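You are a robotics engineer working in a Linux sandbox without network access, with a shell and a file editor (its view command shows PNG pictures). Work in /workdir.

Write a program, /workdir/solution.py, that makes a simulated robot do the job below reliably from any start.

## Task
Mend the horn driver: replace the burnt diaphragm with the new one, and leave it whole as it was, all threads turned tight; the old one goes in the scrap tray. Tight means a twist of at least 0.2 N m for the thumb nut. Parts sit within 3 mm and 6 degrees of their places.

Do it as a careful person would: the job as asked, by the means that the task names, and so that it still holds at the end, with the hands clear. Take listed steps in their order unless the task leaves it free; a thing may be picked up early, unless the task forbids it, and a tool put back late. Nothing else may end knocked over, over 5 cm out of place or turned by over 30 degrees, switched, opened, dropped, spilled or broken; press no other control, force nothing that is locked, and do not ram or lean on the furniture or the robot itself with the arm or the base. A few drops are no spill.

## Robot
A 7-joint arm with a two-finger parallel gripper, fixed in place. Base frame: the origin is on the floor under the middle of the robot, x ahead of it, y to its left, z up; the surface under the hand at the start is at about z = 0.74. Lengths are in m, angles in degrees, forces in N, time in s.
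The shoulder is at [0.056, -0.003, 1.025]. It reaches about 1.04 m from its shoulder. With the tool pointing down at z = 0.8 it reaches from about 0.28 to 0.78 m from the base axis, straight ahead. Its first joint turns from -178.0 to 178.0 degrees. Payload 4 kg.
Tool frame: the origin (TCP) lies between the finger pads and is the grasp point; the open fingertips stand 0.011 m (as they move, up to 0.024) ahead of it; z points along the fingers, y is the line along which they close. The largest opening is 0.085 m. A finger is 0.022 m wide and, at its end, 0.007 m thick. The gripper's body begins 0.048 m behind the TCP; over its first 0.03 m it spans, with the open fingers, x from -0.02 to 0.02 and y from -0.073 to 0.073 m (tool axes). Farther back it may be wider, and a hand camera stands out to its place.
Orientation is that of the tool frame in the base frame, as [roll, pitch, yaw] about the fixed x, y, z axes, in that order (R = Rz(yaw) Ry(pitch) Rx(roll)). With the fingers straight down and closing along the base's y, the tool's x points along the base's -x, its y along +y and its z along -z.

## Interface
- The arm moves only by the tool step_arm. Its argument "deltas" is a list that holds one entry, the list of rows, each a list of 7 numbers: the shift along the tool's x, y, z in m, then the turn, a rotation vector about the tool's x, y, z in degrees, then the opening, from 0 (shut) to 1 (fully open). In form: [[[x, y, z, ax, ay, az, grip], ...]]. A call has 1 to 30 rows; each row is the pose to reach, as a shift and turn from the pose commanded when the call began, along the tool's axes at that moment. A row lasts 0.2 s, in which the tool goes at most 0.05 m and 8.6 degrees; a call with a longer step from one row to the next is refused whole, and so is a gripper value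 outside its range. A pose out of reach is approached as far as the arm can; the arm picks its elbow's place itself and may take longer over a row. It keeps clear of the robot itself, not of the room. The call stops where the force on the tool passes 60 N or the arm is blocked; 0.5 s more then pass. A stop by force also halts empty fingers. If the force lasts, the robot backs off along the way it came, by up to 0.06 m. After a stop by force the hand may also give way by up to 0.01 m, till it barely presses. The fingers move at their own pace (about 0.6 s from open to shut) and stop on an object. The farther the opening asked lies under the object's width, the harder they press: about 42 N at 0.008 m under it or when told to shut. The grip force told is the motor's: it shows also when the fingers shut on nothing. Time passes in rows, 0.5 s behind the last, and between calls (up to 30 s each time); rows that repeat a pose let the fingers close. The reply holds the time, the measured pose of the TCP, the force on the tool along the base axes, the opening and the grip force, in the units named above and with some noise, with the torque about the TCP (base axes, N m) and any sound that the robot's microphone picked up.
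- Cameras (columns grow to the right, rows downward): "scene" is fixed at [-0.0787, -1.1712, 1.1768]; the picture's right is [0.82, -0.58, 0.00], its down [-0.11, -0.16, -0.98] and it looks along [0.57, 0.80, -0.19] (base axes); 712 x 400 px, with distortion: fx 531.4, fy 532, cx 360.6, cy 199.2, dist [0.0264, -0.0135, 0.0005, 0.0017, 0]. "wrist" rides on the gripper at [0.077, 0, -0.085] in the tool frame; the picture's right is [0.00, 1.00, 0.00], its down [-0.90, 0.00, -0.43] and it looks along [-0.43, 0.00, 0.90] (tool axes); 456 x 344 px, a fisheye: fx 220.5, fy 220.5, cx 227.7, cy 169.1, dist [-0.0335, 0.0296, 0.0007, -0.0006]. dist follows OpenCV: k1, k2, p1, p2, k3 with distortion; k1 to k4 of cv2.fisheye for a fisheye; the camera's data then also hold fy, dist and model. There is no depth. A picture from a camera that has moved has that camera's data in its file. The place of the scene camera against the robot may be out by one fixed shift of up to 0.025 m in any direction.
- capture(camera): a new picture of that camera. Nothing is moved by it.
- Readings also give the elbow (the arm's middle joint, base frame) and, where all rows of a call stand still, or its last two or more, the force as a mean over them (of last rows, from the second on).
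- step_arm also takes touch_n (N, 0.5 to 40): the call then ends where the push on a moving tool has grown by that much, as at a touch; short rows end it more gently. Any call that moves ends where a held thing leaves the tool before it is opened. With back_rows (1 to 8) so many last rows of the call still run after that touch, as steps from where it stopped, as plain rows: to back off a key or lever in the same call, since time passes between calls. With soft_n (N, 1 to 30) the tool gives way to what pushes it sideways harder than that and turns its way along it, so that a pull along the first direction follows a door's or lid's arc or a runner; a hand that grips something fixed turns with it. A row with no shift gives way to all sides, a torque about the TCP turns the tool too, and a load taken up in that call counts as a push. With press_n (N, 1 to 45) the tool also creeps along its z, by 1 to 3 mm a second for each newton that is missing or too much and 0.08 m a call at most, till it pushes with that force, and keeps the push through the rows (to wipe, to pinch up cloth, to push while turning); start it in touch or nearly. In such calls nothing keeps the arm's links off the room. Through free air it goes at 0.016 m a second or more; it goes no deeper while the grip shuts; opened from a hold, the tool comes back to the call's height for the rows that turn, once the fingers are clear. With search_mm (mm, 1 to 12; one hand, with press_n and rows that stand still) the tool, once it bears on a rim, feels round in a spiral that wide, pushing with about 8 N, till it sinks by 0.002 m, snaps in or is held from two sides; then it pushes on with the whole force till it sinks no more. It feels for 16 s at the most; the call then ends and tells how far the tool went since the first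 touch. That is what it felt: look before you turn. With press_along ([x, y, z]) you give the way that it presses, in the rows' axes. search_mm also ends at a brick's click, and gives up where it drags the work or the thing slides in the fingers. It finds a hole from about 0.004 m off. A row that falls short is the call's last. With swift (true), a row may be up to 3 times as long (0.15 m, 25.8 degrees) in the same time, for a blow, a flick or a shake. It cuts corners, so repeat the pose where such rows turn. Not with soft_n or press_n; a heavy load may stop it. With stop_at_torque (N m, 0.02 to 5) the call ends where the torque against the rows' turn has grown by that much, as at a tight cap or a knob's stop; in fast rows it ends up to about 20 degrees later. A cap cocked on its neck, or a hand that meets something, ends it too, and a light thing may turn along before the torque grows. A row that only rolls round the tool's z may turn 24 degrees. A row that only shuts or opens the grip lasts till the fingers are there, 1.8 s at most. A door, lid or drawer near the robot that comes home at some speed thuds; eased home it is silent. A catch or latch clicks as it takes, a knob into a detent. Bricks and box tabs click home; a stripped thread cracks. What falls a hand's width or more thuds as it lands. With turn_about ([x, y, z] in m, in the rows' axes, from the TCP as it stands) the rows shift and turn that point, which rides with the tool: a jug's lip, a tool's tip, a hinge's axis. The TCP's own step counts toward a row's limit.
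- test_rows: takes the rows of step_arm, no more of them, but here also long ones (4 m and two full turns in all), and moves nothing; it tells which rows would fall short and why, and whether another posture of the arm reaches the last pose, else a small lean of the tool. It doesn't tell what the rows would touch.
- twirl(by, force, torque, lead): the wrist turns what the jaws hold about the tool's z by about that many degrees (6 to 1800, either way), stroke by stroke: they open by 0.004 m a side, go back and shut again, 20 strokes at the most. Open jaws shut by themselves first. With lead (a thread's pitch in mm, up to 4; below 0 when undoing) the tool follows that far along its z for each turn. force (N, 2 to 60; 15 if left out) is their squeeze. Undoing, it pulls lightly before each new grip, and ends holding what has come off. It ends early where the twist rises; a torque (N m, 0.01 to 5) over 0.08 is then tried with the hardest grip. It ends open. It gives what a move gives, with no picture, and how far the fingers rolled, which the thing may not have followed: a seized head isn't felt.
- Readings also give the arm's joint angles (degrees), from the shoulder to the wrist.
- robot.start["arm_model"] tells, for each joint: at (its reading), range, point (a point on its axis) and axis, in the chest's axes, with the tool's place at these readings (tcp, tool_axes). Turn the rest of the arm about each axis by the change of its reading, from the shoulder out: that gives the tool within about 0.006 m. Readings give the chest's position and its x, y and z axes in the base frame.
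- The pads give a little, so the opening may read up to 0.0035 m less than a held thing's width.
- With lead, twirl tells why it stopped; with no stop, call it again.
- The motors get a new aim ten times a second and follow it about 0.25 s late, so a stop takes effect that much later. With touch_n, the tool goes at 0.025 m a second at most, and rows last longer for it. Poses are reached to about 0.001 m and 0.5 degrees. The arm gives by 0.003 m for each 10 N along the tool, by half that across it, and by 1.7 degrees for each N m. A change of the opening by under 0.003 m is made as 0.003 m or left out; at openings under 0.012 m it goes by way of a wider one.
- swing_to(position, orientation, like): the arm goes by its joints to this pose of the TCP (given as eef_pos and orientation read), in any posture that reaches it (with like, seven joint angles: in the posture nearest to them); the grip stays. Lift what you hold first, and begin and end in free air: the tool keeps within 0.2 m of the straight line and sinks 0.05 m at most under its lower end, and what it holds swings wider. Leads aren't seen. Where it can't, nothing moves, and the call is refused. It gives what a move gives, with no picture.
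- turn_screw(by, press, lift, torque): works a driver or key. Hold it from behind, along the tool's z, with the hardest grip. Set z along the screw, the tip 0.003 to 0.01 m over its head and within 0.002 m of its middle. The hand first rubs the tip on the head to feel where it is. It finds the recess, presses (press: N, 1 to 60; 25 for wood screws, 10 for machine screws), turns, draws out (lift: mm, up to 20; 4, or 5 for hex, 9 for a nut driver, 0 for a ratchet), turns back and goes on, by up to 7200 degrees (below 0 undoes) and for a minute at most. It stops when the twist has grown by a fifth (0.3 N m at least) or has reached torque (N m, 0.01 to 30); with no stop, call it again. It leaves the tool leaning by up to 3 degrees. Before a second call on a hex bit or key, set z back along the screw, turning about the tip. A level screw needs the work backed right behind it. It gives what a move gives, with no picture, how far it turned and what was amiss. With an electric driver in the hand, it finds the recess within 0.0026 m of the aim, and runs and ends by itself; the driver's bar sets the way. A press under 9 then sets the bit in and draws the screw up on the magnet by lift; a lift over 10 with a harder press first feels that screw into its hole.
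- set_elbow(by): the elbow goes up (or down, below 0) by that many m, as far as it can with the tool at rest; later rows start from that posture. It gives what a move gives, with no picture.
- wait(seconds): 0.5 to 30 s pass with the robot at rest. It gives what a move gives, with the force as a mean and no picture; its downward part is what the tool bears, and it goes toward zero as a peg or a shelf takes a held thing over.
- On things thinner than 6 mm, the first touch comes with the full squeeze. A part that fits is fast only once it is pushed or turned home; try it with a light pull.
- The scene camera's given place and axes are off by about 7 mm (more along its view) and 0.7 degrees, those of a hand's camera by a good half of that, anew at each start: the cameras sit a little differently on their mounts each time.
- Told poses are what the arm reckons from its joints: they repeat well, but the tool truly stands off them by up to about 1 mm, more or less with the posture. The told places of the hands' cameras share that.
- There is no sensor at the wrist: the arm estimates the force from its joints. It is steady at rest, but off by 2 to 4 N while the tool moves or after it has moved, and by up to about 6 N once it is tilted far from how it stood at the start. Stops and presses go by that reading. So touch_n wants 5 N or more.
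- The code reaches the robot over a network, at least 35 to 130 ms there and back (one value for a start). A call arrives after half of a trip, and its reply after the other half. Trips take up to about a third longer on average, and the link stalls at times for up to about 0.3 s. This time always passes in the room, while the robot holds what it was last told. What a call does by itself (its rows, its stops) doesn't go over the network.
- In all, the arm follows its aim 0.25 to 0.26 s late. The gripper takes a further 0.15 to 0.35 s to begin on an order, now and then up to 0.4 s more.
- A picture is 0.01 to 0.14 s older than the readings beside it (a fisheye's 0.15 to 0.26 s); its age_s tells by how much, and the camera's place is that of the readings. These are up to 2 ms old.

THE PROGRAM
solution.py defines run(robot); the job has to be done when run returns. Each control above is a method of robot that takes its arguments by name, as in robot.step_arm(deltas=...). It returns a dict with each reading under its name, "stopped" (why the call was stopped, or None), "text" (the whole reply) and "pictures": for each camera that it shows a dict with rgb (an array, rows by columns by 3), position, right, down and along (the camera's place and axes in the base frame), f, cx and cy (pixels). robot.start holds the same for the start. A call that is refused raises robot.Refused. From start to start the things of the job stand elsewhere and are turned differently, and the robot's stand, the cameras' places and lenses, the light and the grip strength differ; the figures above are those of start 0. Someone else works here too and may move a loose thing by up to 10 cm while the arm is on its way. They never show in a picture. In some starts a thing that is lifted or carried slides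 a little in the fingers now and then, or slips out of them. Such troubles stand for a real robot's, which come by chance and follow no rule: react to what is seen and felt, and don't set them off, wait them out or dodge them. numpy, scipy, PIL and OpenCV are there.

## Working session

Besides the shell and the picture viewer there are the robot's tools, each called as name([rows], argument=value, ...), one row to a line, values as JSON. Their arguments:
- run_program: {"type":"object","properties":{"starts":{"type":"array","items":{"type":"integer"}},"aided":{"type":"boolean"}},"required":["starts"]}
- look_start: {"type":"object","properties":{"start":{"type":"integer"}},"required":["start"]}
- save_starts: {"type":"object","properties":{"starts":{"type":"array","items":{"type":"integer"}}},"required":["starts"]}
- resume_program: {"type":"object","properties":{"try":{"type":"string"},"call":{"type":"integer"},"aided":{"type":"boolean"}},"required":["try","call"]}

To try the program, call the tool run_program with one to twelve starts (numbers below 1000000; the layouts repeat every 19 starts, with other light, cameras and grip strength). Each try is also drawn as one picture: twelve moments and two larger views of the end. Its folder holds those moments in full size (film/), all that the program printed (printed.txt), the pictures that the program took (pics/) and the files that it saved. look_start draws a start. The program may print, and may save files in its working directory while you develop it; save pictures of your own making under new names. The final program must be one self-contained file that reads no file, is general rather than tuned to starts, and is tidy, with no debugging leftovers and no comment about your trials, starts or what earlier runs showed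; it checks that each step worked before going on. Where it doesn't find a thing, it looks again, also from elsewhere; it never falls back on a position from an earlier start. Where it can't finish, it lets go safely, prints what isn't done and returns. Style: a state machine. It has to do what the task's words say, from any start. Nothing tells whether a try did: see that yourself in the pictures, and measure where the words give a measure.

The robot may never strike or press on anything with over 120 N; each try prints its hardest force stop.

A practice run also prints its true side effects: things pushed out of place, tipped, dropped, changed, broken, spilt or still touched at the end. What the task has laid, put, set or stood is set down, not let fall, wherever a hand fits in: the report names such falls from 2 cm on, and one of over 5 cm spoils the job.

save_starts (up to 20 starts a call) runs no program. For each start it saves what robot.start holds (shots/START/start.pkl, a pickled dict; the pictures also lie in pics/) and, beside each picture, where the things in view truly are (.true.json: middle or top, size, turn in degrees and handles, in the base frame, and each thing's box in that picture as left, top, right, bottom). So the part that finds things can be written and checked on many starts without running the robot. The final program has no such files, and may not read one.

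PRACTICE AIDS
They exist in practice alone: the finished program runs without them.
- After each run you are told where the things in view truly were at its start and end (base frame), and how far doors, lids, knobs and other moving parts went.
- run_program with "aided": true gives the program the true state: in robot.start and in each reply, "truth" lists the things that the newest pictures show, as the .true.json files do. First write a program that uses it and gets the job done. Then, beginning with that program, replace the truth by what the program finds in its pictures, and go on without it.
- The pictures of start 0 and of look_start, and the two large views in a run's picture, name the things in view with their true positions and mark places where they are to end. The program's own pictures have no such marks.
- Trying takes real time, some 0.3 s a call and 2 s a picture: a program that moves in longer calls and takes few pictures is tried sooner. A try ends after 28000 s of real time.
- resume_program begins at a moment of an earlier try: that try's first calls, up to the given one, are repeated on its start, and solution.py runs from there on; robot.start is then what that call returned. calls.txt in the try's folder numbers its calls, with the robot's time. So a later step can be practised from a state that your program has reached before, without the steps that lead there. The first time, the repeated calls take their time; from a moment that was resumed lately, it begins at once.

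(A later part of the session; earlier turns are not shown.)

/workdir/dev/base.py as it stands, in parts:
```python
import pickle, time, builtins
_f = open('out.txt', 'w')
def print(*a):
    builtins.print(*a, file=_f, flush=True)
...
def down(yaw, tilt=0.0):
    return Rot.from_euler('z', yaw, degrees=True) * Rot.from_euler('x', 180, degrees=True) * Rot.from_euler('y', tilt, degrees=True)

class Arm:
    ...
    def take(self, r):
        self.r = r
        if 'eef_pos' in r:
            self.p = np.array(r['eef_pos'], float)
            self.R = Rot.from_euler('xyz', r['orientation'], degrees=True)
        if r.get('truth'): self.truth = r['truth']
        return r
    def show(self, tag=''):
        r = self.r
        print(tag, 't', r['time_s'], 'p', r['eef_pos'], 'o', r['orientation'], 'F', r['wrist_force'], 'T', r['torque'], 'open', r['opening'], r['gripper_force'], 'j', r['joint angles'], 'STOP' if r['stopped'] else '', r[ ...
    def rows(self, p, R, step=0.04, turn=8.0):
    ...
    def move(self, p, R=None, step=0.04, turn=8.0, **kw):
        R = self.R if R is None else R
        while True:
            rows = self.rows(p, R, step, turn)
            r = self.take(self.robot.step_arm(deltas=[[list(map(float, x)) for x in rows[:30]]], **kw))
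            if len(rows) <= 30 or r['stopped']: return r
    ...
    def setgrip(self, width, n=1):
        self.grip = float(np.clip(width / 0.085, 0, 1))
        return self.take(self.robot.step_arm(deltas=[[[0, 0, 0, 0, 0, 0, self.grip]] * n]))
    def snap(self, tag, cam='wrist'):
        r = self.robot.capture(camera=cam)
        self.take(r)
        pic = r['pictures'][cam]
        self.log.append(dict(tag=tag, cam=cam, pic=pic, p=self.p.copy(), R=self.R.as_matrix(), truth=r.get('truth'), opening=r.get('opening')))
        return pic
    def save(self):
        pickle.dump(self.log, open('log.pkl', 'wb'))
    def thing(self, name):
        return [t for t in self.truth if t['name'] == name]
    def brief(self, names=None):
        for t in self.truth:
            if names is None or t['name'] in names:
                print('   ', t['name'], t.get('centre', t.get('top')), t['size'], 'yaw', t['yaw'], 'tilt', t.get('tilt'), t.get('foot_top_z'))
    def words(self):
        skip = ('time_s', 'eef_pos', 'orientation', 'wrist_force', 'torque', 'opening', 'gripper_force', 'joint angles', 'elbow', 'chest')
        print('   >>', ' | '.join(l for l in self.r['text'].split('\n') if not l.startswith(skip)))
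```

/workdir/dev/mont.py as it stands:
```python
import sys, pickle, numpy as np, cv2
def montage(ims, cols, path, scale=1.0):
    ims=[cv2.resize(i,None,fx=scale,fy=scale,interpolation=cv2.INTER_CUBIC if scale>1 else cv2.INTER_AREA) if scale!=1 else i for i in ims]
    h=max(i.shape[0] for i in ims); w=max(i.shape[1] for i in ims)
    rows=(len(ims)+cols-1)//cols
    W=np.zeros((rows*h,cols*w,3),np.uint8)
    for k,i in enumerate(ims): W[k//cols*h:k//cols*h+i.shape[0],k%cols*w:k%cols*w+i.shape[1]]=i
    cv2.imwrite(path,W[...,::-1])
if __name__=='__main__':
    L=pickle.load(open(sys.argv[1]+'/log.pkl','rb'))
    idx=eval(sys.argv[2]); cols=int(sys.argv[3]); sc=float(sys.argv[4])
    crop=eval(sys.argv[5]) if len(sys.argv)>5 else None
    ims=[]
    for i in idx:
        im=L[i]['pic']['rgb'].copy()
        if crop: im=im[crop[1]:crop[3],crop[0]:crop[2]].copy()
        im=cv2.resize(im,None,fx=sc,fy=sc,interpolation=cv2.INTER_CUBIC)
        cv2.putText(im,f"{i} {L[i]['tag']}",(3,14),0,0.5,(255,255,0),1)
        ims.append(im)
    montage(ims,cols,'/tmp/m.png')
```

View /tmp/m.png

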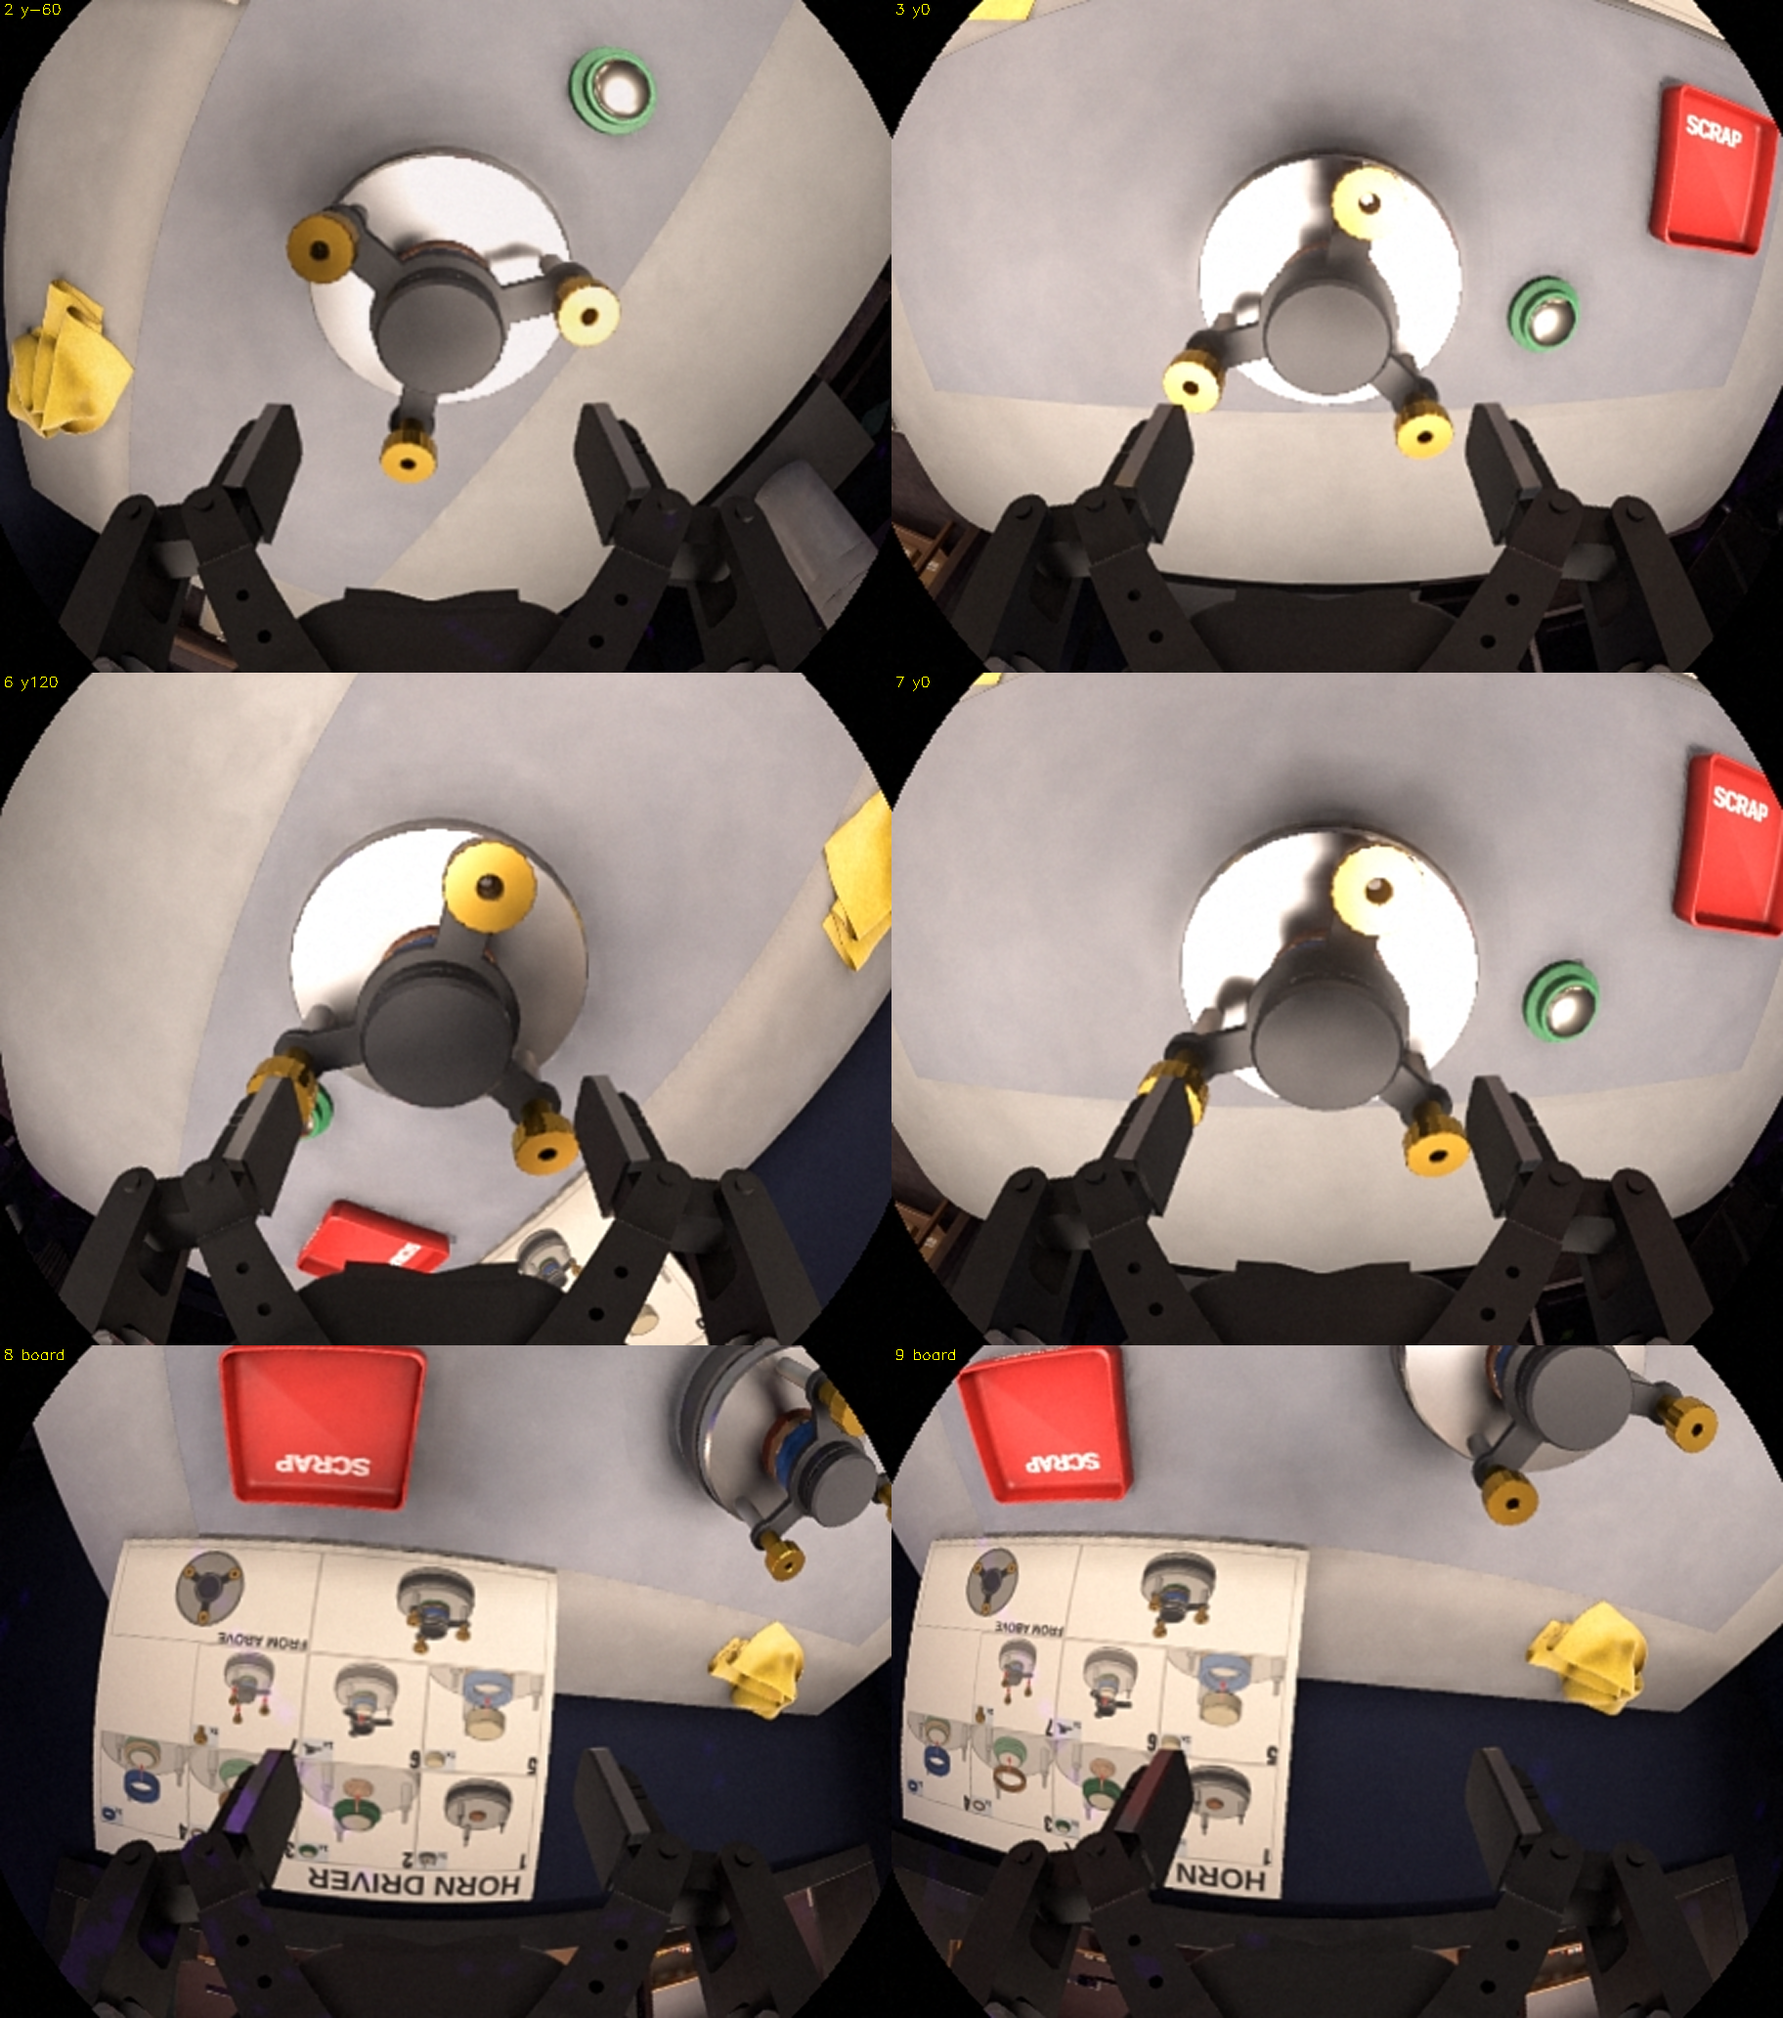

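```bash
cd /workdir; python3 - <<'EOF'
s=open('dev/base.py').read()
s=s.replace("print(tag, 't', r['time_s'],","print(tag, 'real', round(time.time() - T0, 1), 't', r['time_s'],").replace("_f = open","T0 = time.time()\n_f = open")
s=s.replace("'STOP' if r['stopped'] else '', r['stopped'] or '')","'STOP' if r['stopped'] else '', (r['stopped'] or '')[:70])")
open('dev/base.py','w').write(s)
EOF
cat > dev/e4.py <<'EOF'
def run(robot):
    a = Arm(robot)
    print(time.ctime())
    c = np.array(a.thing('driver magnet')[0]['centre'])
    nuts = [np.array(t['centre']) for t in a.thing('thumb nut')]
    n = nuts[0]
    az = np.degrees(np.arctan2(n[1], n[0] - 0.06))
    OPEN, SHUT = 0.034 / 0.085, 0.020 / 0.085
    a.grip = 0.045/0.085
    s = 1 if a.r['joint angles'][6] > 0 else -1
    a.move([n[0], n[1], 1.0], down(az + s * 90)); a.show('pre')
    if s > 0: a.move([n[0], n[1], 0.95], down(az - 30))
    a.move([n[0], n[1], 0.92], down(az - 150)); a.show('above')
    a.move([n[0], n[1], 0.879], down(az - 150), step=0.02); a.show('at')
    for per, swift in [(23.9, False), (25.7, True), (60, True)]:
        N = int(round(300 / per))
        try:
            a.take(robot.step_arm(deltas=[[[0, 0, 0, 0, 0, 0, SHUT]]])); a.show('shut')
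            rows = [[0, 0, -0.001 * per * k / 360, 0, 0, -per * k, SHUT] for k in range(1, N + 1)]
            a.take(robot.step_arm(deltas=[rows], swift=swift)); a.show(f'roll {per}'); a.words()
            a.take(robot.step_arm(deltas=[[[0, 0, 0, 0, 0, 0, OPEN]]])); a.show('open')
            rows = [[0, 0, 0, 0, 0, per * k, OPEN] for k in range(1, N + 1)]
            a.take(robot.step_arm(deltas=[rows], swift=swift)); a.show('back'); a.words()
            a.snap('x'); a.brief(['thumb nut', 'driver magnet'])
        except robot.Refused as e:
            print('refused', e)
    print(time.ctime())
    a.save()
EOF
cat dev/base.py dev/e4.py > solution.py
```

```text
(no output)
```

run_program(starts=[1,14,8,2], aided=true)

```text
start 1: the program ran to its end; ended at 34 s after 15 calls; force stops 0; side effects: hd nut0 is still touched; picture: runs/005_start1/film.png
truly, at the start (base frame, m): driver magnet middle [0.575, -0.025, 0.803], turned -105.0 degrees; new diaphragm middle [0.54, -0.18, 0.76], turned -90.0 degrees; cork gasket middle [0.575, -0.025, 0.817], turned -105.0 degrees; clamp ring middle [0.575, -0.025, 0.829], turned -105.0 degrees; back cover middle [0.589, -0.029, 0.851], turned -105.0 degrees; thumb nut middle [0.633, -0.04, 0.859], turned -105.0 degrees; thumb nut middle [0.559, 0.033, 0.859], turned -105.0 degrees; thumb nut middle [0.532, -0.067, 0.859], turned -105.0 degrees; burnt diaphragm middle [0.575, -0.025, 0.816], turned -105.0 degrees; scrap tray top [0.665, -0.33, 0.752], turned -90.0 degrees
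truly, at the end (base frame, m): driver magnet middle [0.575, -0.025, 0.803], turned -105.0 degrees; new diaphragm middle [0.54, -0.18, 0.76], turned -90.0 degrees; cork gasket middle [0.575, -0.025, 0.817], turned -105.0 degrees; clamp ring middle [0.575, -0.025, 0.829], turned -105.0 degrees; back cover middle [0.589, -0.029, 0.851], turned -105.0 degrees; thumb nut middle [0.633, -0.04, 0.86], turned 153.0 degrees; thumb nut middle [0.559, 0.033, 0.859], turned -105.0 degrees; thumb nut middle [0.532, -0.067, 0.859], turned -105.0 degrees; burnt diaphragm middle [0.575, -0.025, 0.816], turned -105.0 degrees; scrap tray top [0.665, -0.33, 0.752], turned -90.0 degrees; grey bench mat middle [0.615, -0.01, 0.744], turned -90.0 degrees; scrap tray middle [0.665, -0.33, 0.76], turned -90.0 degrees; driver leaflet middle [0.88, -0.33, 0.873], turned -90.0 degrees; yellow duster middle [0.882, 0.269, 0.758], its own corners [[0.931, 0.38, 0.744], [0.894, 0.288, 0.741], [0.824, 0.152, 0.741], [0.779, 0.198, 0.742]], 20% lying open

start 14: the program ran to its end; ended at 38 s after 15 calls; force stops 0; side effects: hd nut0 is still touched; picture: runs/005_start14/film.png
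truly, at the start (base frame, m): driver magnet middle [0.713, 0.003, 0.803], turned -110.0 degrees; new diaphragm middle [0.573, -0.154, 0.76], turned 131.0 degrees; cork gasket middle [0.713, 0.003, 0.817], turned -110.0 degrees; clamp ring middle [0.713, 0.003, 0.829], turned -110.0 degrees; back cover middle [0.727, -0.002, 0.851], turned -110.0 degrees; thumb nut middle [0.769, -0.017, 0.859], turned -110.0 degrees; thumb nut middle [0.702, 0.062, 0.859], turned -110.0 degrees; thumb nut middle [0.667, -0.035, 0.859], turned -110.0 degrees; burnt diaphragm middle [0.713, 0.003, 0.816], turned -110.0 degrees; scrap tray top [0.687, -0.343, 0.752], turned -90.0 degrees
truly, at the end (base frame, m): driver magnet middle [0.713, 0.003, 0.803], turned -110.0 degrees; new diaphragm middle [0.573, -0.154, 0.76], turned 131.0 degrees; cork gasket middle [0.713, 0.003, 0.817], turned -110.0 degrees; clamp ring middle [0.713, 0.003, 0.829], turned -110.0 degrees; back cover middle [0.727, -0.002, 0.851], turned -110.0 degrees; thumb nut middle [0.769, -0.017, 0.86], turned 145.0 degrees; thumb nut middle [0.702, 0.062, 0.859], turned -110.0 degrees; thumb nut middle [0.667, -0.036, 0.859], turned -110.0 degrees; burnt diaphragm middle [0.713, 0.003, 0.816], turned -110.0 degrees; scrap tray top [0.687, -0.343, 0.752], turned -90.0 degrees; grey bench mat middle [0.635, -0.024, 0.744], turned -90.0 degrees; yellow duster middle [0.932, 0.269, 0.758], its own corners [[0.981, 0.38, 0.744], [0.943, 0.289, 0.741], [0.874, 0.152, 0.741], [0.829, 0.198, 0.742]], 20% lying open; driver leaflet middle [0.937, -0.326, 0.873], turned -91.0 degrees; scrap tray middle [0.687, -0.343, 0.76], turned -90.0 degrees

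start 8: the program ran to its end; ended at 36 s after 15 calls; force stops 0; side effects: hd nut0 is still touched; picture: runs/005_start8/film.png
truly, at the start (base frame, m): driver magnet middle [0.5, 0.239, 0.803], turned -49.0 degrees; new diaphragm middle [0.461, -0.006, 0.76], turned -10.0 degrees; cork gasket middle [0.5, 0.239, 0.817], turned -49.0 degrees; clamp ring middle [0.5, 0.239, 0.829], turned -49.0 degrees; back cover middle [0.511, 0.249, 0.851], turned -49.0 degrees; thumb nut middle [0.545, 0.278, 0.859], turned -49.0 degrees; thumb nut middle [0.443, 0.259, 0.859], turned -49.0 degrees; thumb nut middle [0.511, 0.18, 0.859], turned -49.0 degrees; burnt diaphragm middle [0.5, 0.239, 0.816], turned -49.0 degrees; scrap tray top [0.651, -0.171, 0.752], turned -87.0 degrees; scrap tray middle [0.651, -0.171, 0.76], turned -87.0 degrees
truly, at the end (base frame, m): driver magnet middle [0.5, 0.239, 0.803], turned -49.0 degrees; new diaphragm middle [0.461, -0.006, 0.76], turned -10.0 degrees; cork gasket middle [0.5, 0.239, 0.817], turned -49.0 degrees; clamp ring middle [0.5, 0.239, 0.829], turned -49.0 degrees; back cover middle [0.511, 0.249, 0.851], turned -49.0 degrees; thumb nut middle [0.545, 0.278, 0.86], turned -150.0 degrees; thumb nut middle [0.443, 0.259, 0.859], turned -49.0 degrees; thumb nut middle [0.511, 0.18, 0.859], turned -49.0 degrees; burnt diaphragm middle [0.5, 0.239, 0.816], turned -49.0 degrees; scrap tray top [0.651, -0.171, 0.752], turned -87.0 degrees; grey bench mat middle [0.582, 0.146, 0.744], turned -87.0 degrees; yellow duster middle [0.882, 0.419, 0.758], its own corners [[0.931, 0.53, 0.744], [0.894, 0.438, 0.741], [0.824, 0.302, 0.741], [0.779, 0.348, 0.742]], 20% lying open

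start 2: the program ran to its end; ended at 40 s after 16 calls; force stops 0; side effects: hd nut0 is still touched; picture: runs/005_start2/film.png
truly, at the start (base frame, m): driver magnet middle [0.621, 0.158, 0.803], turned -129.0 degrees; new diaphragm middle [0.559, -0.053, 0.76], turned 69.0 degrees; cork gasket middle [0.621, 0.158, 0.817], turned -129.0 degrees; clamp ring middle [0.621, 0.158, 0.829], turned -129.0 degrees; back cover middle [0.633, 0.149, 0.851], turned -129.0 degrees; thumb nut middle [0.668, 0.121, 0.859], turned -129.0 degrees; thumb nut middle [0.63, 0.218, 0.859], turned -129.0 degrees; thumb nut middle [0.565, 0.136, 0.859], turned -129.0 degrees; burnt diaphragm middle [0.621, 0.158, 0.816], turned -129.0 degrees; scrap tray top [0.697, -0.202, 0.752], turned -90.0 degrees
truly, at the end (base frame, m): driver magnet middle [0.621, 0.158, 0.803], turned -129.0 degrees; new diaphragm middle [0.559, -0.053, 0.76], turned 69.0 degrees; cork gasket middle [0.621, 0.158, 0.817], turned -129.0 degrees; clamp ring middle [0.621, 0.158, 0.829], turned -129.0 degrees; back cover middle [0.633, 0.149, 0.851], turned -129.0 degrees; thumb nut middle [0.668, 0.121, 0.86], turned 123.0 degrees; thumb nut middle [0.63, 0.218, 0.859], turned -129.0 degrees; thumb nut middle [0.565, 0.136, 0.859], turned -129.0 degrees; burnt diaphragm middle [0.621, 0.158, 0.816], turned -129.0 degrees; scrap tray top [0.697, -0.202, 0.752], turned -90.0 degrees; grey bench mat middle [0.645, 0.118, 0.744], turned -90.0 degrees; scrap tray middle [0.697, -0.202, 0.76], turned -90.0 degrees; driver leaflet middle [0.934, -0.152, 0.873], turned -89.0 degrees; yellow duster middle [0.932, 0.369, 0.758], its own corners [[0.981, 0.48, 0.744], [0.944, 0.388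, 0.741], [0.874, 0.252, 0.741], [0.829, 0.298, 0.742]], 20% lying open
```

```bash
cd /workdir; for d in $(ls -d runs/* | tail -4); do echo $d; grep 2026 $d/out.txt; done; cat runs/*start14/out.txt | cut -c1-230
```

```text
runs/005_start1
Sat Dec 26 22:48:53 2026
Sat Dec 26 22:50:42 2026
runs/005_start14
Sat Dec 26 22:48:45 2026
Sat Dec 26 22:50:42 2026
runs/005_start2
Sat Dec 26 22:48:52 2026
Sat Dec 26 22:50:45 2026
runs/005_start8
Sat Dec 26 22:48:47 2026
Sat Dec 26 22:50:35 2026
Sat Dec 26 22:48:45 2026
pre real 5.2 t 3.4 p [0.7316, -0.0377, 1.0136] o [-179.8, -0.1, -99.6] F [-0.4, -0.2, 0.8] T [0.03, -0.03, 0.05] open 0.0451 0.1 j [-3.3, 65.2, 2.0, 2.0, -1.9, 112.7, -96.2]  
above real 8.2 t 5.8 p [0.767, -0.0177, 0.9192] o [-179.7, 0.0, -151.2] F [0.8, -0.8, 0.1] T [-0.05, 0.04, -0.05] open 0.0451 0.0 j [-1.2, 72.8, 12.4, 2.1, -11.9, 104.9, -149.5]  
at real 10.5 t 7.0 p [0.7705, -0.0164, 0.8807] o [179.8, 0.1, -151.2] F [0.1, -0.9, -0.5] T [0.17, 0.09, 0.05] open 0.0451 0.1 j [0.7, 70.6, 19.7, 14.7, -18.9, 95.5, -147.0]  
shut real 15.8 t 8.7 p [0.7704, -0.0161, 0.8794] o [179.5, 0.1, -151.4] F [0.3, -0.3, -0.3] T [0.14, 0.04, 0.1] open 0.0251 23.4 j [0.5, 71.0, 19.6, 14.0, -19.0, 95.9, -147.3]  
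roll 23.9 real 48.4 t 14.8 p [0.7705, -0.0157, 0.8803] o [180.0, -0.3, 159.2] F [2.4, 1.2, 0.7] T [0.09, 0.07, 0.08] open 0.0248 21.4 j [-4.0, 73.3, -32.6, 11.7, 31.1, 97.0, 156.9]  
   >> joints allow a turn about the tool's z of: [330.0, -20.0]
open real 54.4 t 16.4 p [0.7705, -0.0158, 0.8803] o [180.0, -0.3, 159.2] F [-0.4, -0.5, 0.2] T [0.06, -0.02, 0.08] open 0.034 0.0 j [-4.0, 73.3, -32.5, 11.5, 31.1, 97.1, 157.0]  
back real 61.2 t 22.3 p [0.7698, -0.0165, 0.8796] o [179.5, 0.2, -151.6] F [-0.2, -2.2, 0.0] T [0.27, -0.01, 0.06] open 0.034 0.1 j [2.0, 70.5, 29.8, 16.1, -28.6, 95.5, -145.6]  
   >> joints allow a turn about the tool's z of: [30.0, -320.0]
    driver magnet [0.713, 0.003, 0.803] [0.152, 0.152, 0.111] yaw -110.0 tilt 0 [0.748, 0.859]
    thumb nut [0.769, -0.017, 0.859] [0.026, 0.025, 0.028] yaw -164.0 tilt 0 [0.845, 0.873]
    thumb nut [0.702, 0.062, 0.859] [0.026, 0.025, 0.028] yaw -110.0 tilt 0 [0.845, 0.873]
    thumb nut [0.667, -0.036, 0.859] [0.026, 0.025, 0.028] yaw -110.0 tilt 0 [0.845, 0.873]
shut real 67.3 t 23.6 p [0.7699, -0.0164, 0.8801] o [179.5, 0.3, -151.5] F [-0.3, -2.0, 0.1] T [0.24, -0.01, 0.05] open 0.0257 23.5 j [1.9, 70.5, 29.8, 15.9, -28.5, 95.6, -145.6]  
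roll 25.7 real 99.8 t 29.7 p [0.77, -0.0156, 0.8811] o [-180.0, -0.4, 157.2] F [-2.9, 1.1, 0.1] T [0.18, -0.08, 0.03] open 0.0257 23.2 j [-3.8, 73.3, -30.6, 11.3, 29.2, 97.4, 155.3]  
   >> joints allow a turn about the tool's z of: [330.0, -20.0]
open real 103.4 t 30.7 p [0.7701, -0.0165, 0.8809] o [179.6, -0.1, 156.8] F [-0.9, -1.8, -0.2] T [0.21, -0.09, 0.07] open 0.0348 0.1 j [-4.6, 72.2, -30.7, 13.9, 28.8, 95.6, 154.3]  
back real 110.4 t 36.7 p [0.7702, -0.0169, 0.8819] o [179.6, 0.1, -151.6] F [1.4, -1.5, 2.0] T [0.27, 0.21, -0.04] open 0.0348 0.1 j [2.2, 71.1, 35.1, 14.7, -33.6, 96.9, -145.4]  
   >> joints allow a turn about the tool's z of: [30.0, -320.0]
    driver magnet [0.713, 0.003, 0.803] [0.152, 0.152, 0.111] yaw -110.0 tilt 0 [0.748, 0.859]
    thumb nut [0.769, -0.017, 0.86] [0.026, 0.025, 0.028] yaw 145.0 tilt 0 [0.846, 0.874]
    thumb nut [0.702, 0.062, 0.859] [0.026, 0.025, 0.028] yaw -110.0 tilt 0 [0.845, 0.873]
    thumb nut [0.667, -0.036, 0.859] [0.026, 0.025, 0.028] yaw -110.0 tilt 0 [0.845, 0.873]
shut real 116.8 t 38.1 p [0.7701, -0.0166, 0.8814] o [179.6, 0.1, -151.4] F [1.4, -1.5, 2.4] T [0.26, 0.15, 0.0] open 0.0257 22.3 j [2.3, 71.1, 35.0, 14.9, -33.6, 96.8, -145.3]  
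refused row 1 steps farther than a row can; nothing moved
Sat Dec 26 22:50:42 2026
```

```bash
cd /workdir; cat >> dev/base.py <<'EOF'
def tip(w):
    return 0.011 + 0.94 * (np.sqrt(57.15**2 - (w * 500 - 4.9)**2) - 43.0) / 1000
EOF
cat > dev/e5.py <<'EOF'
def run(robot):
    r = robot.step_arm(deltas=[[[0, 0, 0, 0, 0, 0, 0.9]]])
    robot.start.update(r)
    a = Arm(robot)
    a.snap('begin')
    c = np.array([0.575, -0.025])
    Y = -75
    def ring(tag, q, z, yaws=(-75, 45)):
        for y in yaws:
            a.move([*q, z], down(y), turn=8.5); a.snap(f'{tag} {y}')
    def carry(name, w, ztip, zfoot, q, zfloor, wopen, squeeze=0.008, src=c, zup=0.91):
        a.grip = wopen / 0.085
        a.move([*src, zup], down(Y))
        z = ztip + tip(w)
        a.move([*src, z], down(Y), step=0.015, touch_n=8); a.show(name + ' at')
        a.snap(name + ' at')
        a.setgrip(w - squeeze); a.show('shut')
        a.snap(name + ' shut')
        a.move([*src, z + 0.012], down(Y), step=0.004); a.show('lift')
        a.move([*src, zup], down(Y), step=0.02); a.show('lift')
        a.snap(name + ' lifted'); a.brief([name])
        a.move([*q, zup], down(Y))
        zz = z - zfoot + zfloor
        a.move([*q, zz + 0.005], down(Y)); a.snap(name + ' low')
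        a.move([*q, zz - 0.004], down(Y), step=0.001, touch_n=5); a.show(f'touch {zz:.4f}')
        a.setgrip(wopen)
        a.move([*q, zz + 0.035], down(Y), step=0.02); a.snap(name + ' parked'); a.brief([name])
        a.move([*q, zup], down(Y))
    carry('back cover', 0.052, 0.848, 0.839, [0.53, 0.26], 0.748, 0.075)
    ring('no cover', c, 0.90); a.brief()
    known = ['driver magnet', 'new diaphragm', 'cork gasket', 'clamp ring', 'back cover', 'thumb nut', 'burnt diaphragm']
    f = [t for t in a.truth if t['name'] not in known and 'centre' in t and np.linalg.norm(np.array(t['centre'][:2]) - c) < 0.02][0]
    a.save()
    carry(f['name'], f['size'][0], 0.840, f['foot_top_z'][0], [0.66, 0.22], 0.748, f['size'][0] + 0.02, squeeze=0.004)
    ring('no felt', c, 0.90)
    carry('clamp ring', 0.058, 0.824, 0.821, [0.66, 0.32], 0.748, 0.075)
    ring('no ring', c, 0.90)
    carry('cork gasket', 0.058, 0.8145, 0.813, [0.42, 0.13], 0.740, 0.075, squeeze=0.004)
    ring('no gasket', c, 0.90)
    carry('burnt diaphragm', 0.058, 0.8065, 0.804, [0.665, -0.33], 0.752, 0.075)
    ring('bare', c, 0.90)
    a.move([c[0], c[1] + 0.04, 0.90], down(90, 35)); a.snap('bare side')
    a.move([0.58, 0.22, 0.95], down(0)); a.snap('parked all'); a.brief()
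    a.snap('scene', 'scene')
    a.save()
EOF
cat dev/base.py dev/e5.py > solution.py
```

```text
(no output)
```

resume_program(try="004_start1", call=62, aided=true)

```text
start 1: the program crashed; ended at 697 s after 22 calls; force stops 0; side effects: none; picture: runs/006_start1/film.png
truly, at the start (base frame, m): driver magnet middle [0.575, -0.025, 0.803], turned -105.0 degrees; new diaphragm middle [0.54, -0.18, 0.76], turned -90.0 degrees; cork gasket middle [0.575, -0.025, 0.817], turned -105.0 degrees; clamp ring middle [0.575, -0.025, 0.829], turned -105.0 degrees; back cover middle [0.589, -0.029, 0.851], turned -105.0 degrees; thumb nut middle [0.633, -0.04, 0.859], turned -105.0 degrees; thumb nut middle [0.559, 0.033, 0.859], turned -105.0 degrees; thumb nut middle [0.532, -0.067, 0.859], turned -105.0 degrees; burnt diaphragm middle [0.575, -0.025, 0.816], turned -105.0 degrees; scrap tray top [0.665, -0.33, 0.752], turned -90.0 degrees
truly, at the end (base frame, m): driver magnet middle [0.575, -0.025, 0.803], turned -105.0 degrees; new diaphragm middle [0.54, -0.18, 0.76], turned -90.0 degrees; cork gasket middle [0.575, -0.025, 0.817], turned -105.0 degrees; clamp ring middle [0.575, -0.025, 0.829], turned -105.0 degrees; felt damper middle [0.575, -0.025, 0.84], turned -105.0 degrees; back cover middle [0.544, 0.256, 0.76], turned -105.0 degrees; thumb nut middle [0.518, 0.13, 0.762], turned -108.0 degrees; thumb nut middle [0.59, 0.13, 0.762], turned 72.0 degrees; thumb nut middle [0.66, 0.13, 0.762], turned 72.0 degrees; burnt diaphragm middle [0.575, -0.025, 0.816], turned -105.0 degrees; scrap tray top [0.665, -0.33, 0.752], turned -90.0 degrees; grey bench mat middle [0.615, -0.01, 0.744], turned -90.0 degrees; scrap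 tray middle [0.665, -0.33, 0.76], turned -90.0 degrees; driver leaflet middle [0.88, -0.33, 0.873], turned -90.0 degrees; yellow duster middle [0.882, 0.269, 0.758], its own corners [[0.931, 0.38, 0.744], [0.894, 0.288, 0.741], [0.824, 0.152, 0.741], [0.779, 0.198, 0.742]], 20% lying open
Traceback (most recent call last):
  File "solution.py", line 93, in run
    ring('no cover', c, 0.90); a.brief()
                               ~~~~~~~^^
  File "solution.py", line 58, in brief
    print('   ', t['name'], t.get('centre', t.get('top')), t['size'], 'yaw', t['yaw'], 'tilt', t.get('tilt'), t.get('foot_top_z'))
                                                           ~^^^^^^^^
KeyError: 'size'
```

```bash
cd /workdir; d=$(ls -d runs/* | tail -1); echo $d; cat $d/out.txt | cut -c1-230 | sed 's/ j \[[^]]*\]//; s/ T \[[^]]*\]//; s/STOP.*/STOP/'; tail -3 $d/calls.txt
```

```text
runs/006_start1
back cover at real 1707.5 t 678.2 p [0.5745, -0.0256, 0.8682] o [-179.9, -0.1, -75.1] F [-0.9, 1.4, 1.2] open 0.0756 0.0  
shut real 1711.0 t 679.4 p [0.5745, -0.0256, 0.8685] o [-179.9, -0.1, -75.1] F [-1.5, 1.3, 2.0] open 0.054 37.6  
lift real 1714.6 t 680.9 p [0.5748, -0.0249, 0.8809] o [-179.9, -0.1, -75.1] F [-1.0, 1.1, -0.5] open 0.054 37.2  
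lift real 1715.7 t 681.9 p [0.5751, -0.0251, 0.9101] o [179.7, 0.2, -74.6] F [-0.5, -0.1, -0.5] open 0.054 37.3  
    back cover [0.59, -0.028, 0.892] [0.127, 0.114, 0.024] yaw -104.0 tilt 1 [0.879, 0.905]
touch 0.7775 real 1726.3 t 687.8 p [0.5298, 0.2595, 0.7778] o [180.0, -0.2, -74.9] F [-1.3, 0.4, 2.6] open 0.054 37.4 STOP
    back cover [0.544, 0.256, 0.76] [0.127, 0.114, 0.024] yaw -105.0 tilt 0 [0.748, 0.772]
    driver magnet [0.575, -0.025, 0.803] [0.152, 0.152, 0.111] yaw -105.0 tilt 0 [0.748, 0.859]
    new diaphragm [0.54, -0.18, 0.76] [0.058, 0.057, 0.025] yaw -90.0 tilt 0 [0.748, 0.773]
    cork gasket [0.575, -0.025, 0.817] [0.058, 0.057, 0.008] yaw -105.0 tilt 0 [0.813, 0.821]
    clamp ring [0.575, -0.025, 0.829] [0.058, 0.057, 0.017] yaw -105.0 tilt 0 [0.821, 0.838]
    felt damper [0.575, -0.025, 0.84] [0.044, 0.044, 0.02] yaw -105.0 tilt 0 [0.831, 0.85]
    back cover [0.544, 0.256, 0.76] [0.127, 0.114, 0.024] yaw -105.0 tilt 0 [0.748, 0.772]
    thumb nut [0.518, 0.13, 0.762] [0.026, 0.025, 0.028] yaw -108.0 tilt 0 [0.748, 0.776]
    thumb nut [0.59, 0.13, 0.762] [0.026, 0.025, 0.028] yaw 72.0 tilt 0 [0.748, 0.776]
    thumb nut [0.66, 0.13, 0.762] [0.026, 0.025, 0.028] yaw 72.0 tilt 0 [0.748, 0.776]
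    burnt diaphragm [0.575, -0.025, 0.816] [0.058, 0.057, 0.025] yaw -105.0 tilt 0 [0.804, 0.829]
    scrap tray [0.665, -0.33, 0.752] [0.122, 0.112] yaw -90.0 tilt None None
    grey bench mat [0.615, -0.01, 0.744] [0.88, 0.32, 0.008] yaw -90.0 tilt 0 [0.74, 0.748]
    scrap tray [0.665, -0.33, 0.76] [0.13, 0.12, 0.025] yaw -90.0 tilt 0 [0.748, 0.773]
    driver leaflet [0.88, -0.33, 0.873] [0.42, 0.193, 0.265] yaw -90.0 tilt 0 [0.74, 1.005]
82 693.6 s capture
83 697.2 s step_arm
84 697.2 s capture
```

```bash
cd /workdir; sed -i "s/t\['size'\], 'yaw', t\['yaw'\]/t.get('size'), 'yaw', t.get('yaw')/" dev/base.py; sed -i "s/ring('no cover', c, 0.90); a.brief()/ring('no cover', c, 0.90)/; s/a.snap('parked all'); a.brief()/a.snap('parked all')/" dev/e5.py; cat dev/base.py dev/e5.py > solution.py
```

```text
(no output)
```

resume_program(try="004_start1", call=62, aided=true)

```text
start 1: the program ran to its end; ended at 810 s after 107 calls; force stops 0; side effects: none; picture: runs/007_start1/film.png
truly, at the start (base frame, m): driver magnet middle [0.575, -0.025, 0.803], turned -105.0 degrees; new diaphragm middle [0.54, -0.18, 0.76], turned -90.0 degrees; cork gasket middle [0.575, -0.025, 0.817], turned -105.0 degrees; clamp ring middle [0.575, -0.025, 0.829], turned -105.0 degrees; back cover middle [0.589, -0.029, 0.851], turned -105.0 degrees; thumb nut middle [0.633, -0.04, 0.859], turned -105.0 degrees; thumb nut middle [0.559, 0.033, 0.859], turned -105.0 degrees; thumb nut middle [0.532, -0.067, 0.859], turned -105.0 degrees; burnt diaphragm middle [0.575, -0.025, 0.816], turned -105.0 degrees; scrap tray top [0.665, -0.33, 0.752], turned -90.0 degrees
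truly, at the end (base frame, m): driver magnet middle [0.575, -0.025, 0.803], turned -105.0 degrees; new diaphragm middle [0.54, -0.18, 0.76], turned -90.0 degrees; cork gasket middle [0.419, 0.132, 0.744], turned -104.0 degrees; clamp ring middle [0.659, 0.321, 0.756], turned -104.0 degrees; felt damper middle [0.659, 0.22, 0.758], turned -105.0 degrees; back cover middle [0.545, 0.256, 0.76], turned -104.0 degrees; thumb nut middle [0.518, 0.13, 0.762], turned -108.0 degrees; thumb nut middle [0.59, 0.13, 0.762], turned 72.0 degrees; thumb nut middle [0.66, 0.13, 0.762], turned 72.0 degrees; burnt diaphragm middle [0.665, -0.329, 0.764], turned -104.0 degrees; scrap tray top [0.665, -0.33, 0.752], turned -90.0 degrees; grey bench mat middle [0.615, -0.01, 0.744], turned -90.0 degrees; yellow duster middle [0.882, 0.269, 0.758], its own corners [[0.931, 0.38, 0.744], [0.894, 0.288, 0.741], [0.824, 0.152, 0.741], [0.779, 0.198, 0.742]], 20% lying open; red jack plug middle [0.57, 0.617, 0.755], turned -90.0 degrees
```

```bash
cd /workdir; d=$(ls -d runs/* | tail -1); echo $d; tail -n +8 $d/out.txt | cut -c1-230 | sed 's/ j \[[^]]*\]//; s/ T \[[^]]*\]//; s/ o \[[^]]*\]//; s/STOP.*/STOP/'; tail -1 $d/calls.txt; python3 -c "
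import pickle
print([(i,l['tag']) for i,l in enumerate(pickle.load(open('$d/log.pkl','rb')))])"
```

```text
runs/007_start1
felt damper at real 51.5 t 703.2 p [0.5743, -0.0248, 0.8614] F [-0.3, 1.1, 2.5] open 0.064 0.1  
shut real 56.4 t 704.5 p [0.5743, -0.0247, 0.8619] F [-0.3, 1.2, 3.0] open 0.0404 1.5  
lift real 60.8 t 705.7 p [0.5752, -0.0251, 0.8739] F [-1.2, 1.2, 0.7] open 0.0408 1.6  
lift real 63.2 t 706.7 p [0.5749, -0.0253, 0.9098] F [0.4, 1.5, 0.9] open 0.0408 1.9  
    felt damper [0.575, -0.025, 0.889] [0.044, 0.044, 0.02] yaw -105.0 tilt 1 [0.879, 0.899]
touch 0.7788 real 79.6 t 713.5 p [0.659, 0.2201, 0.7791] F [-0.6, 1.9, 2.0] open 0.0408 2.2 STOP
    felt damper [0.659, 0.22, 0.758] [0.044, 0.044, 0.02] yaw -105.0 tilt 0 [0.748, 0.767]
clamp ring at real 103.2 t 730.7 p [0.5749, -0.025, 0.8431] F [0.2, 2.6, 1.0] open 0.0756 0.1  
shut real 107.5 t 732.2 p [0.5751, -0.0249, 0.8436] F [-0.5, 2.1, 1.7] open 0.0571 35.0  
lift real 111.2 t 733.4 p [0.5749, -0.0249, 0.8554] F [-1.5, 2.0, 0.2] open 0.0571 34.8  
lift real 112.6 t 734.6 p [0.5755, -0.0253, 0.9096] F [0.4, 1.5, -0.8] open 0.0571 35.1  
    clamp ring [0.575, -0.025, 0.896] [0.058, 0.057, 0.017] yaw -104.0 tilt 1 [0.887, 0.904]
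touch 0.7703 real 125.4 t 742.4 p [0.6593, 0.3202, 0.7705] F [-1.3, 1.5, 1.7] open 0.0571 34.7 STOP
    clamp ring [0.659, 0.321, 0.756] [0.058, 0.057, 0.017] yaw -104.0 tilt 0 [0.748, 0.765]
cork gasket at real 141.4 t 759.3 p [0.5748, -0.0251, 0.8325] F [0.3, 1.2, 1.2] open 0.0751 0.0  
shut real 144.5 t 760.8 p [0.5749, -0.0251, 0.833] F [0.3, 1.1, 1.4] open 0.0571 18.9  
lift real 147.5 t 762.3 p [0.5748, -0.0253, 0.8459] F [0.5, 0.6, 0.2] open 0.0571 19.2  
lift real 149.2 t 763.6 p [0.5752, -0.0247, 0.9106] F [0.1, 2.1, 0.4] open 0.0571 19.1  
    cork gasket [0.575, -0.024, 0.895] [0.058, 0.057, 0.008] yaw -104.0 tilt 0 [0.891, 0.899]
touch 0.7608 real 163.7 t 768.1 p [0.4206, 0.1304, 0.7674] F [-2.3, 0.2, 3.4] open 0.0571 19.2 STOP
    cork gasket [0.419, 0.132, 0.744] [0.058, 0.057, 0.008] yaw -104.0 tilt 0 [0.74, 0.748]
burnt diaphragm at real 184.6 t 784.5 p [0.5744, -0.025, 0.8251] F [-2.5, 0.7, 1.3] open 0.0756 0.0  
shut real 188.8 t 785.8 p [0.5745, -0.025, 0.8256] F [-2.4, 0.8, 1.5] open 0.0571 35.3  
lift real 192.2 t 787.2 p [0.5754, -0.0251, 0.8386] F [0.3, 1.4, 0.4] open 0.0571 34.7  
lift real 194.5 t 788.6 p [0.5743, -0.0251, 0.9092] F [-0.7, 2.1, 0.6] open 0.0571 35.2  
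    burnt diaphragm [0.574, -0.025, 0.9] [0.058, 0.057, 0.025] yaw -105.0 tilt 1 [0.888, 0.913]
touch 0.7738 real 208.7 t 795.1 p [0.665, -0.3293, 0.7736] F [-0.5, 2.2, 1.5] open 0.0571 34.9 STOP
    burnt diaphragm [0.665, -0.329, 0.764] [0.058, 0.057, 0.025] yaw -104.0 tilt 0 [0.752, 0.777]
169 810.0 s capture
[(0, 'begin'), (1, 'back cover at'), (2, 'back cover shut'), (3, 'back cover lifted'), (4, 'back cover low'), (5, 'back cover parked'), (6, 'no cover -75'), (7, 'no cover 45'), (8, 'felt damper at'), (9, 'felt damper shut'), (10, 'felt damper lifted'), (11, 'felt damper low'), (12, 'felt damper parked'), (13, 'no felt -75'), (14, 'no felt 45'), (15, 'clamp ring at'), (16, 'clamp ring shut'), (17, 'clamp ring lifted'), (18, 'clamp ring low'), (19, 'clamp ring parked'), (20, 'no ring -75'), (21, 'no ring 45'), (22, 'cork gasket at'), (23, 'cork gasket shut'), (24, 'cork gasket lifted'), (25, 'cork gasket low'), (26, 'cork gasket parked'), (27, 'no gasket -75'), (28, 'no gasket 45'), (29, 'burnt diaphragm at'), (30, 'burnt diaphragm shut'), (31, 'burnt diaphragm lifted'), (32, 'burnt diaphragm low'), (33, 'burnt diaphragm parked'), (34, 'bare -75'), (35, 'bare 45'), (36, 'bare side'), (37, 'parked all'), (38, 'scene')]
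```

```bash
cd /workdir; python3 dev/mont.py runs/007_start1 "[3,5,6,10,12,13,17,19,20,24,26,27,31,33,34,36]" 4 1.7 "(100,50,360,290)"
```

```text
(no output)
```

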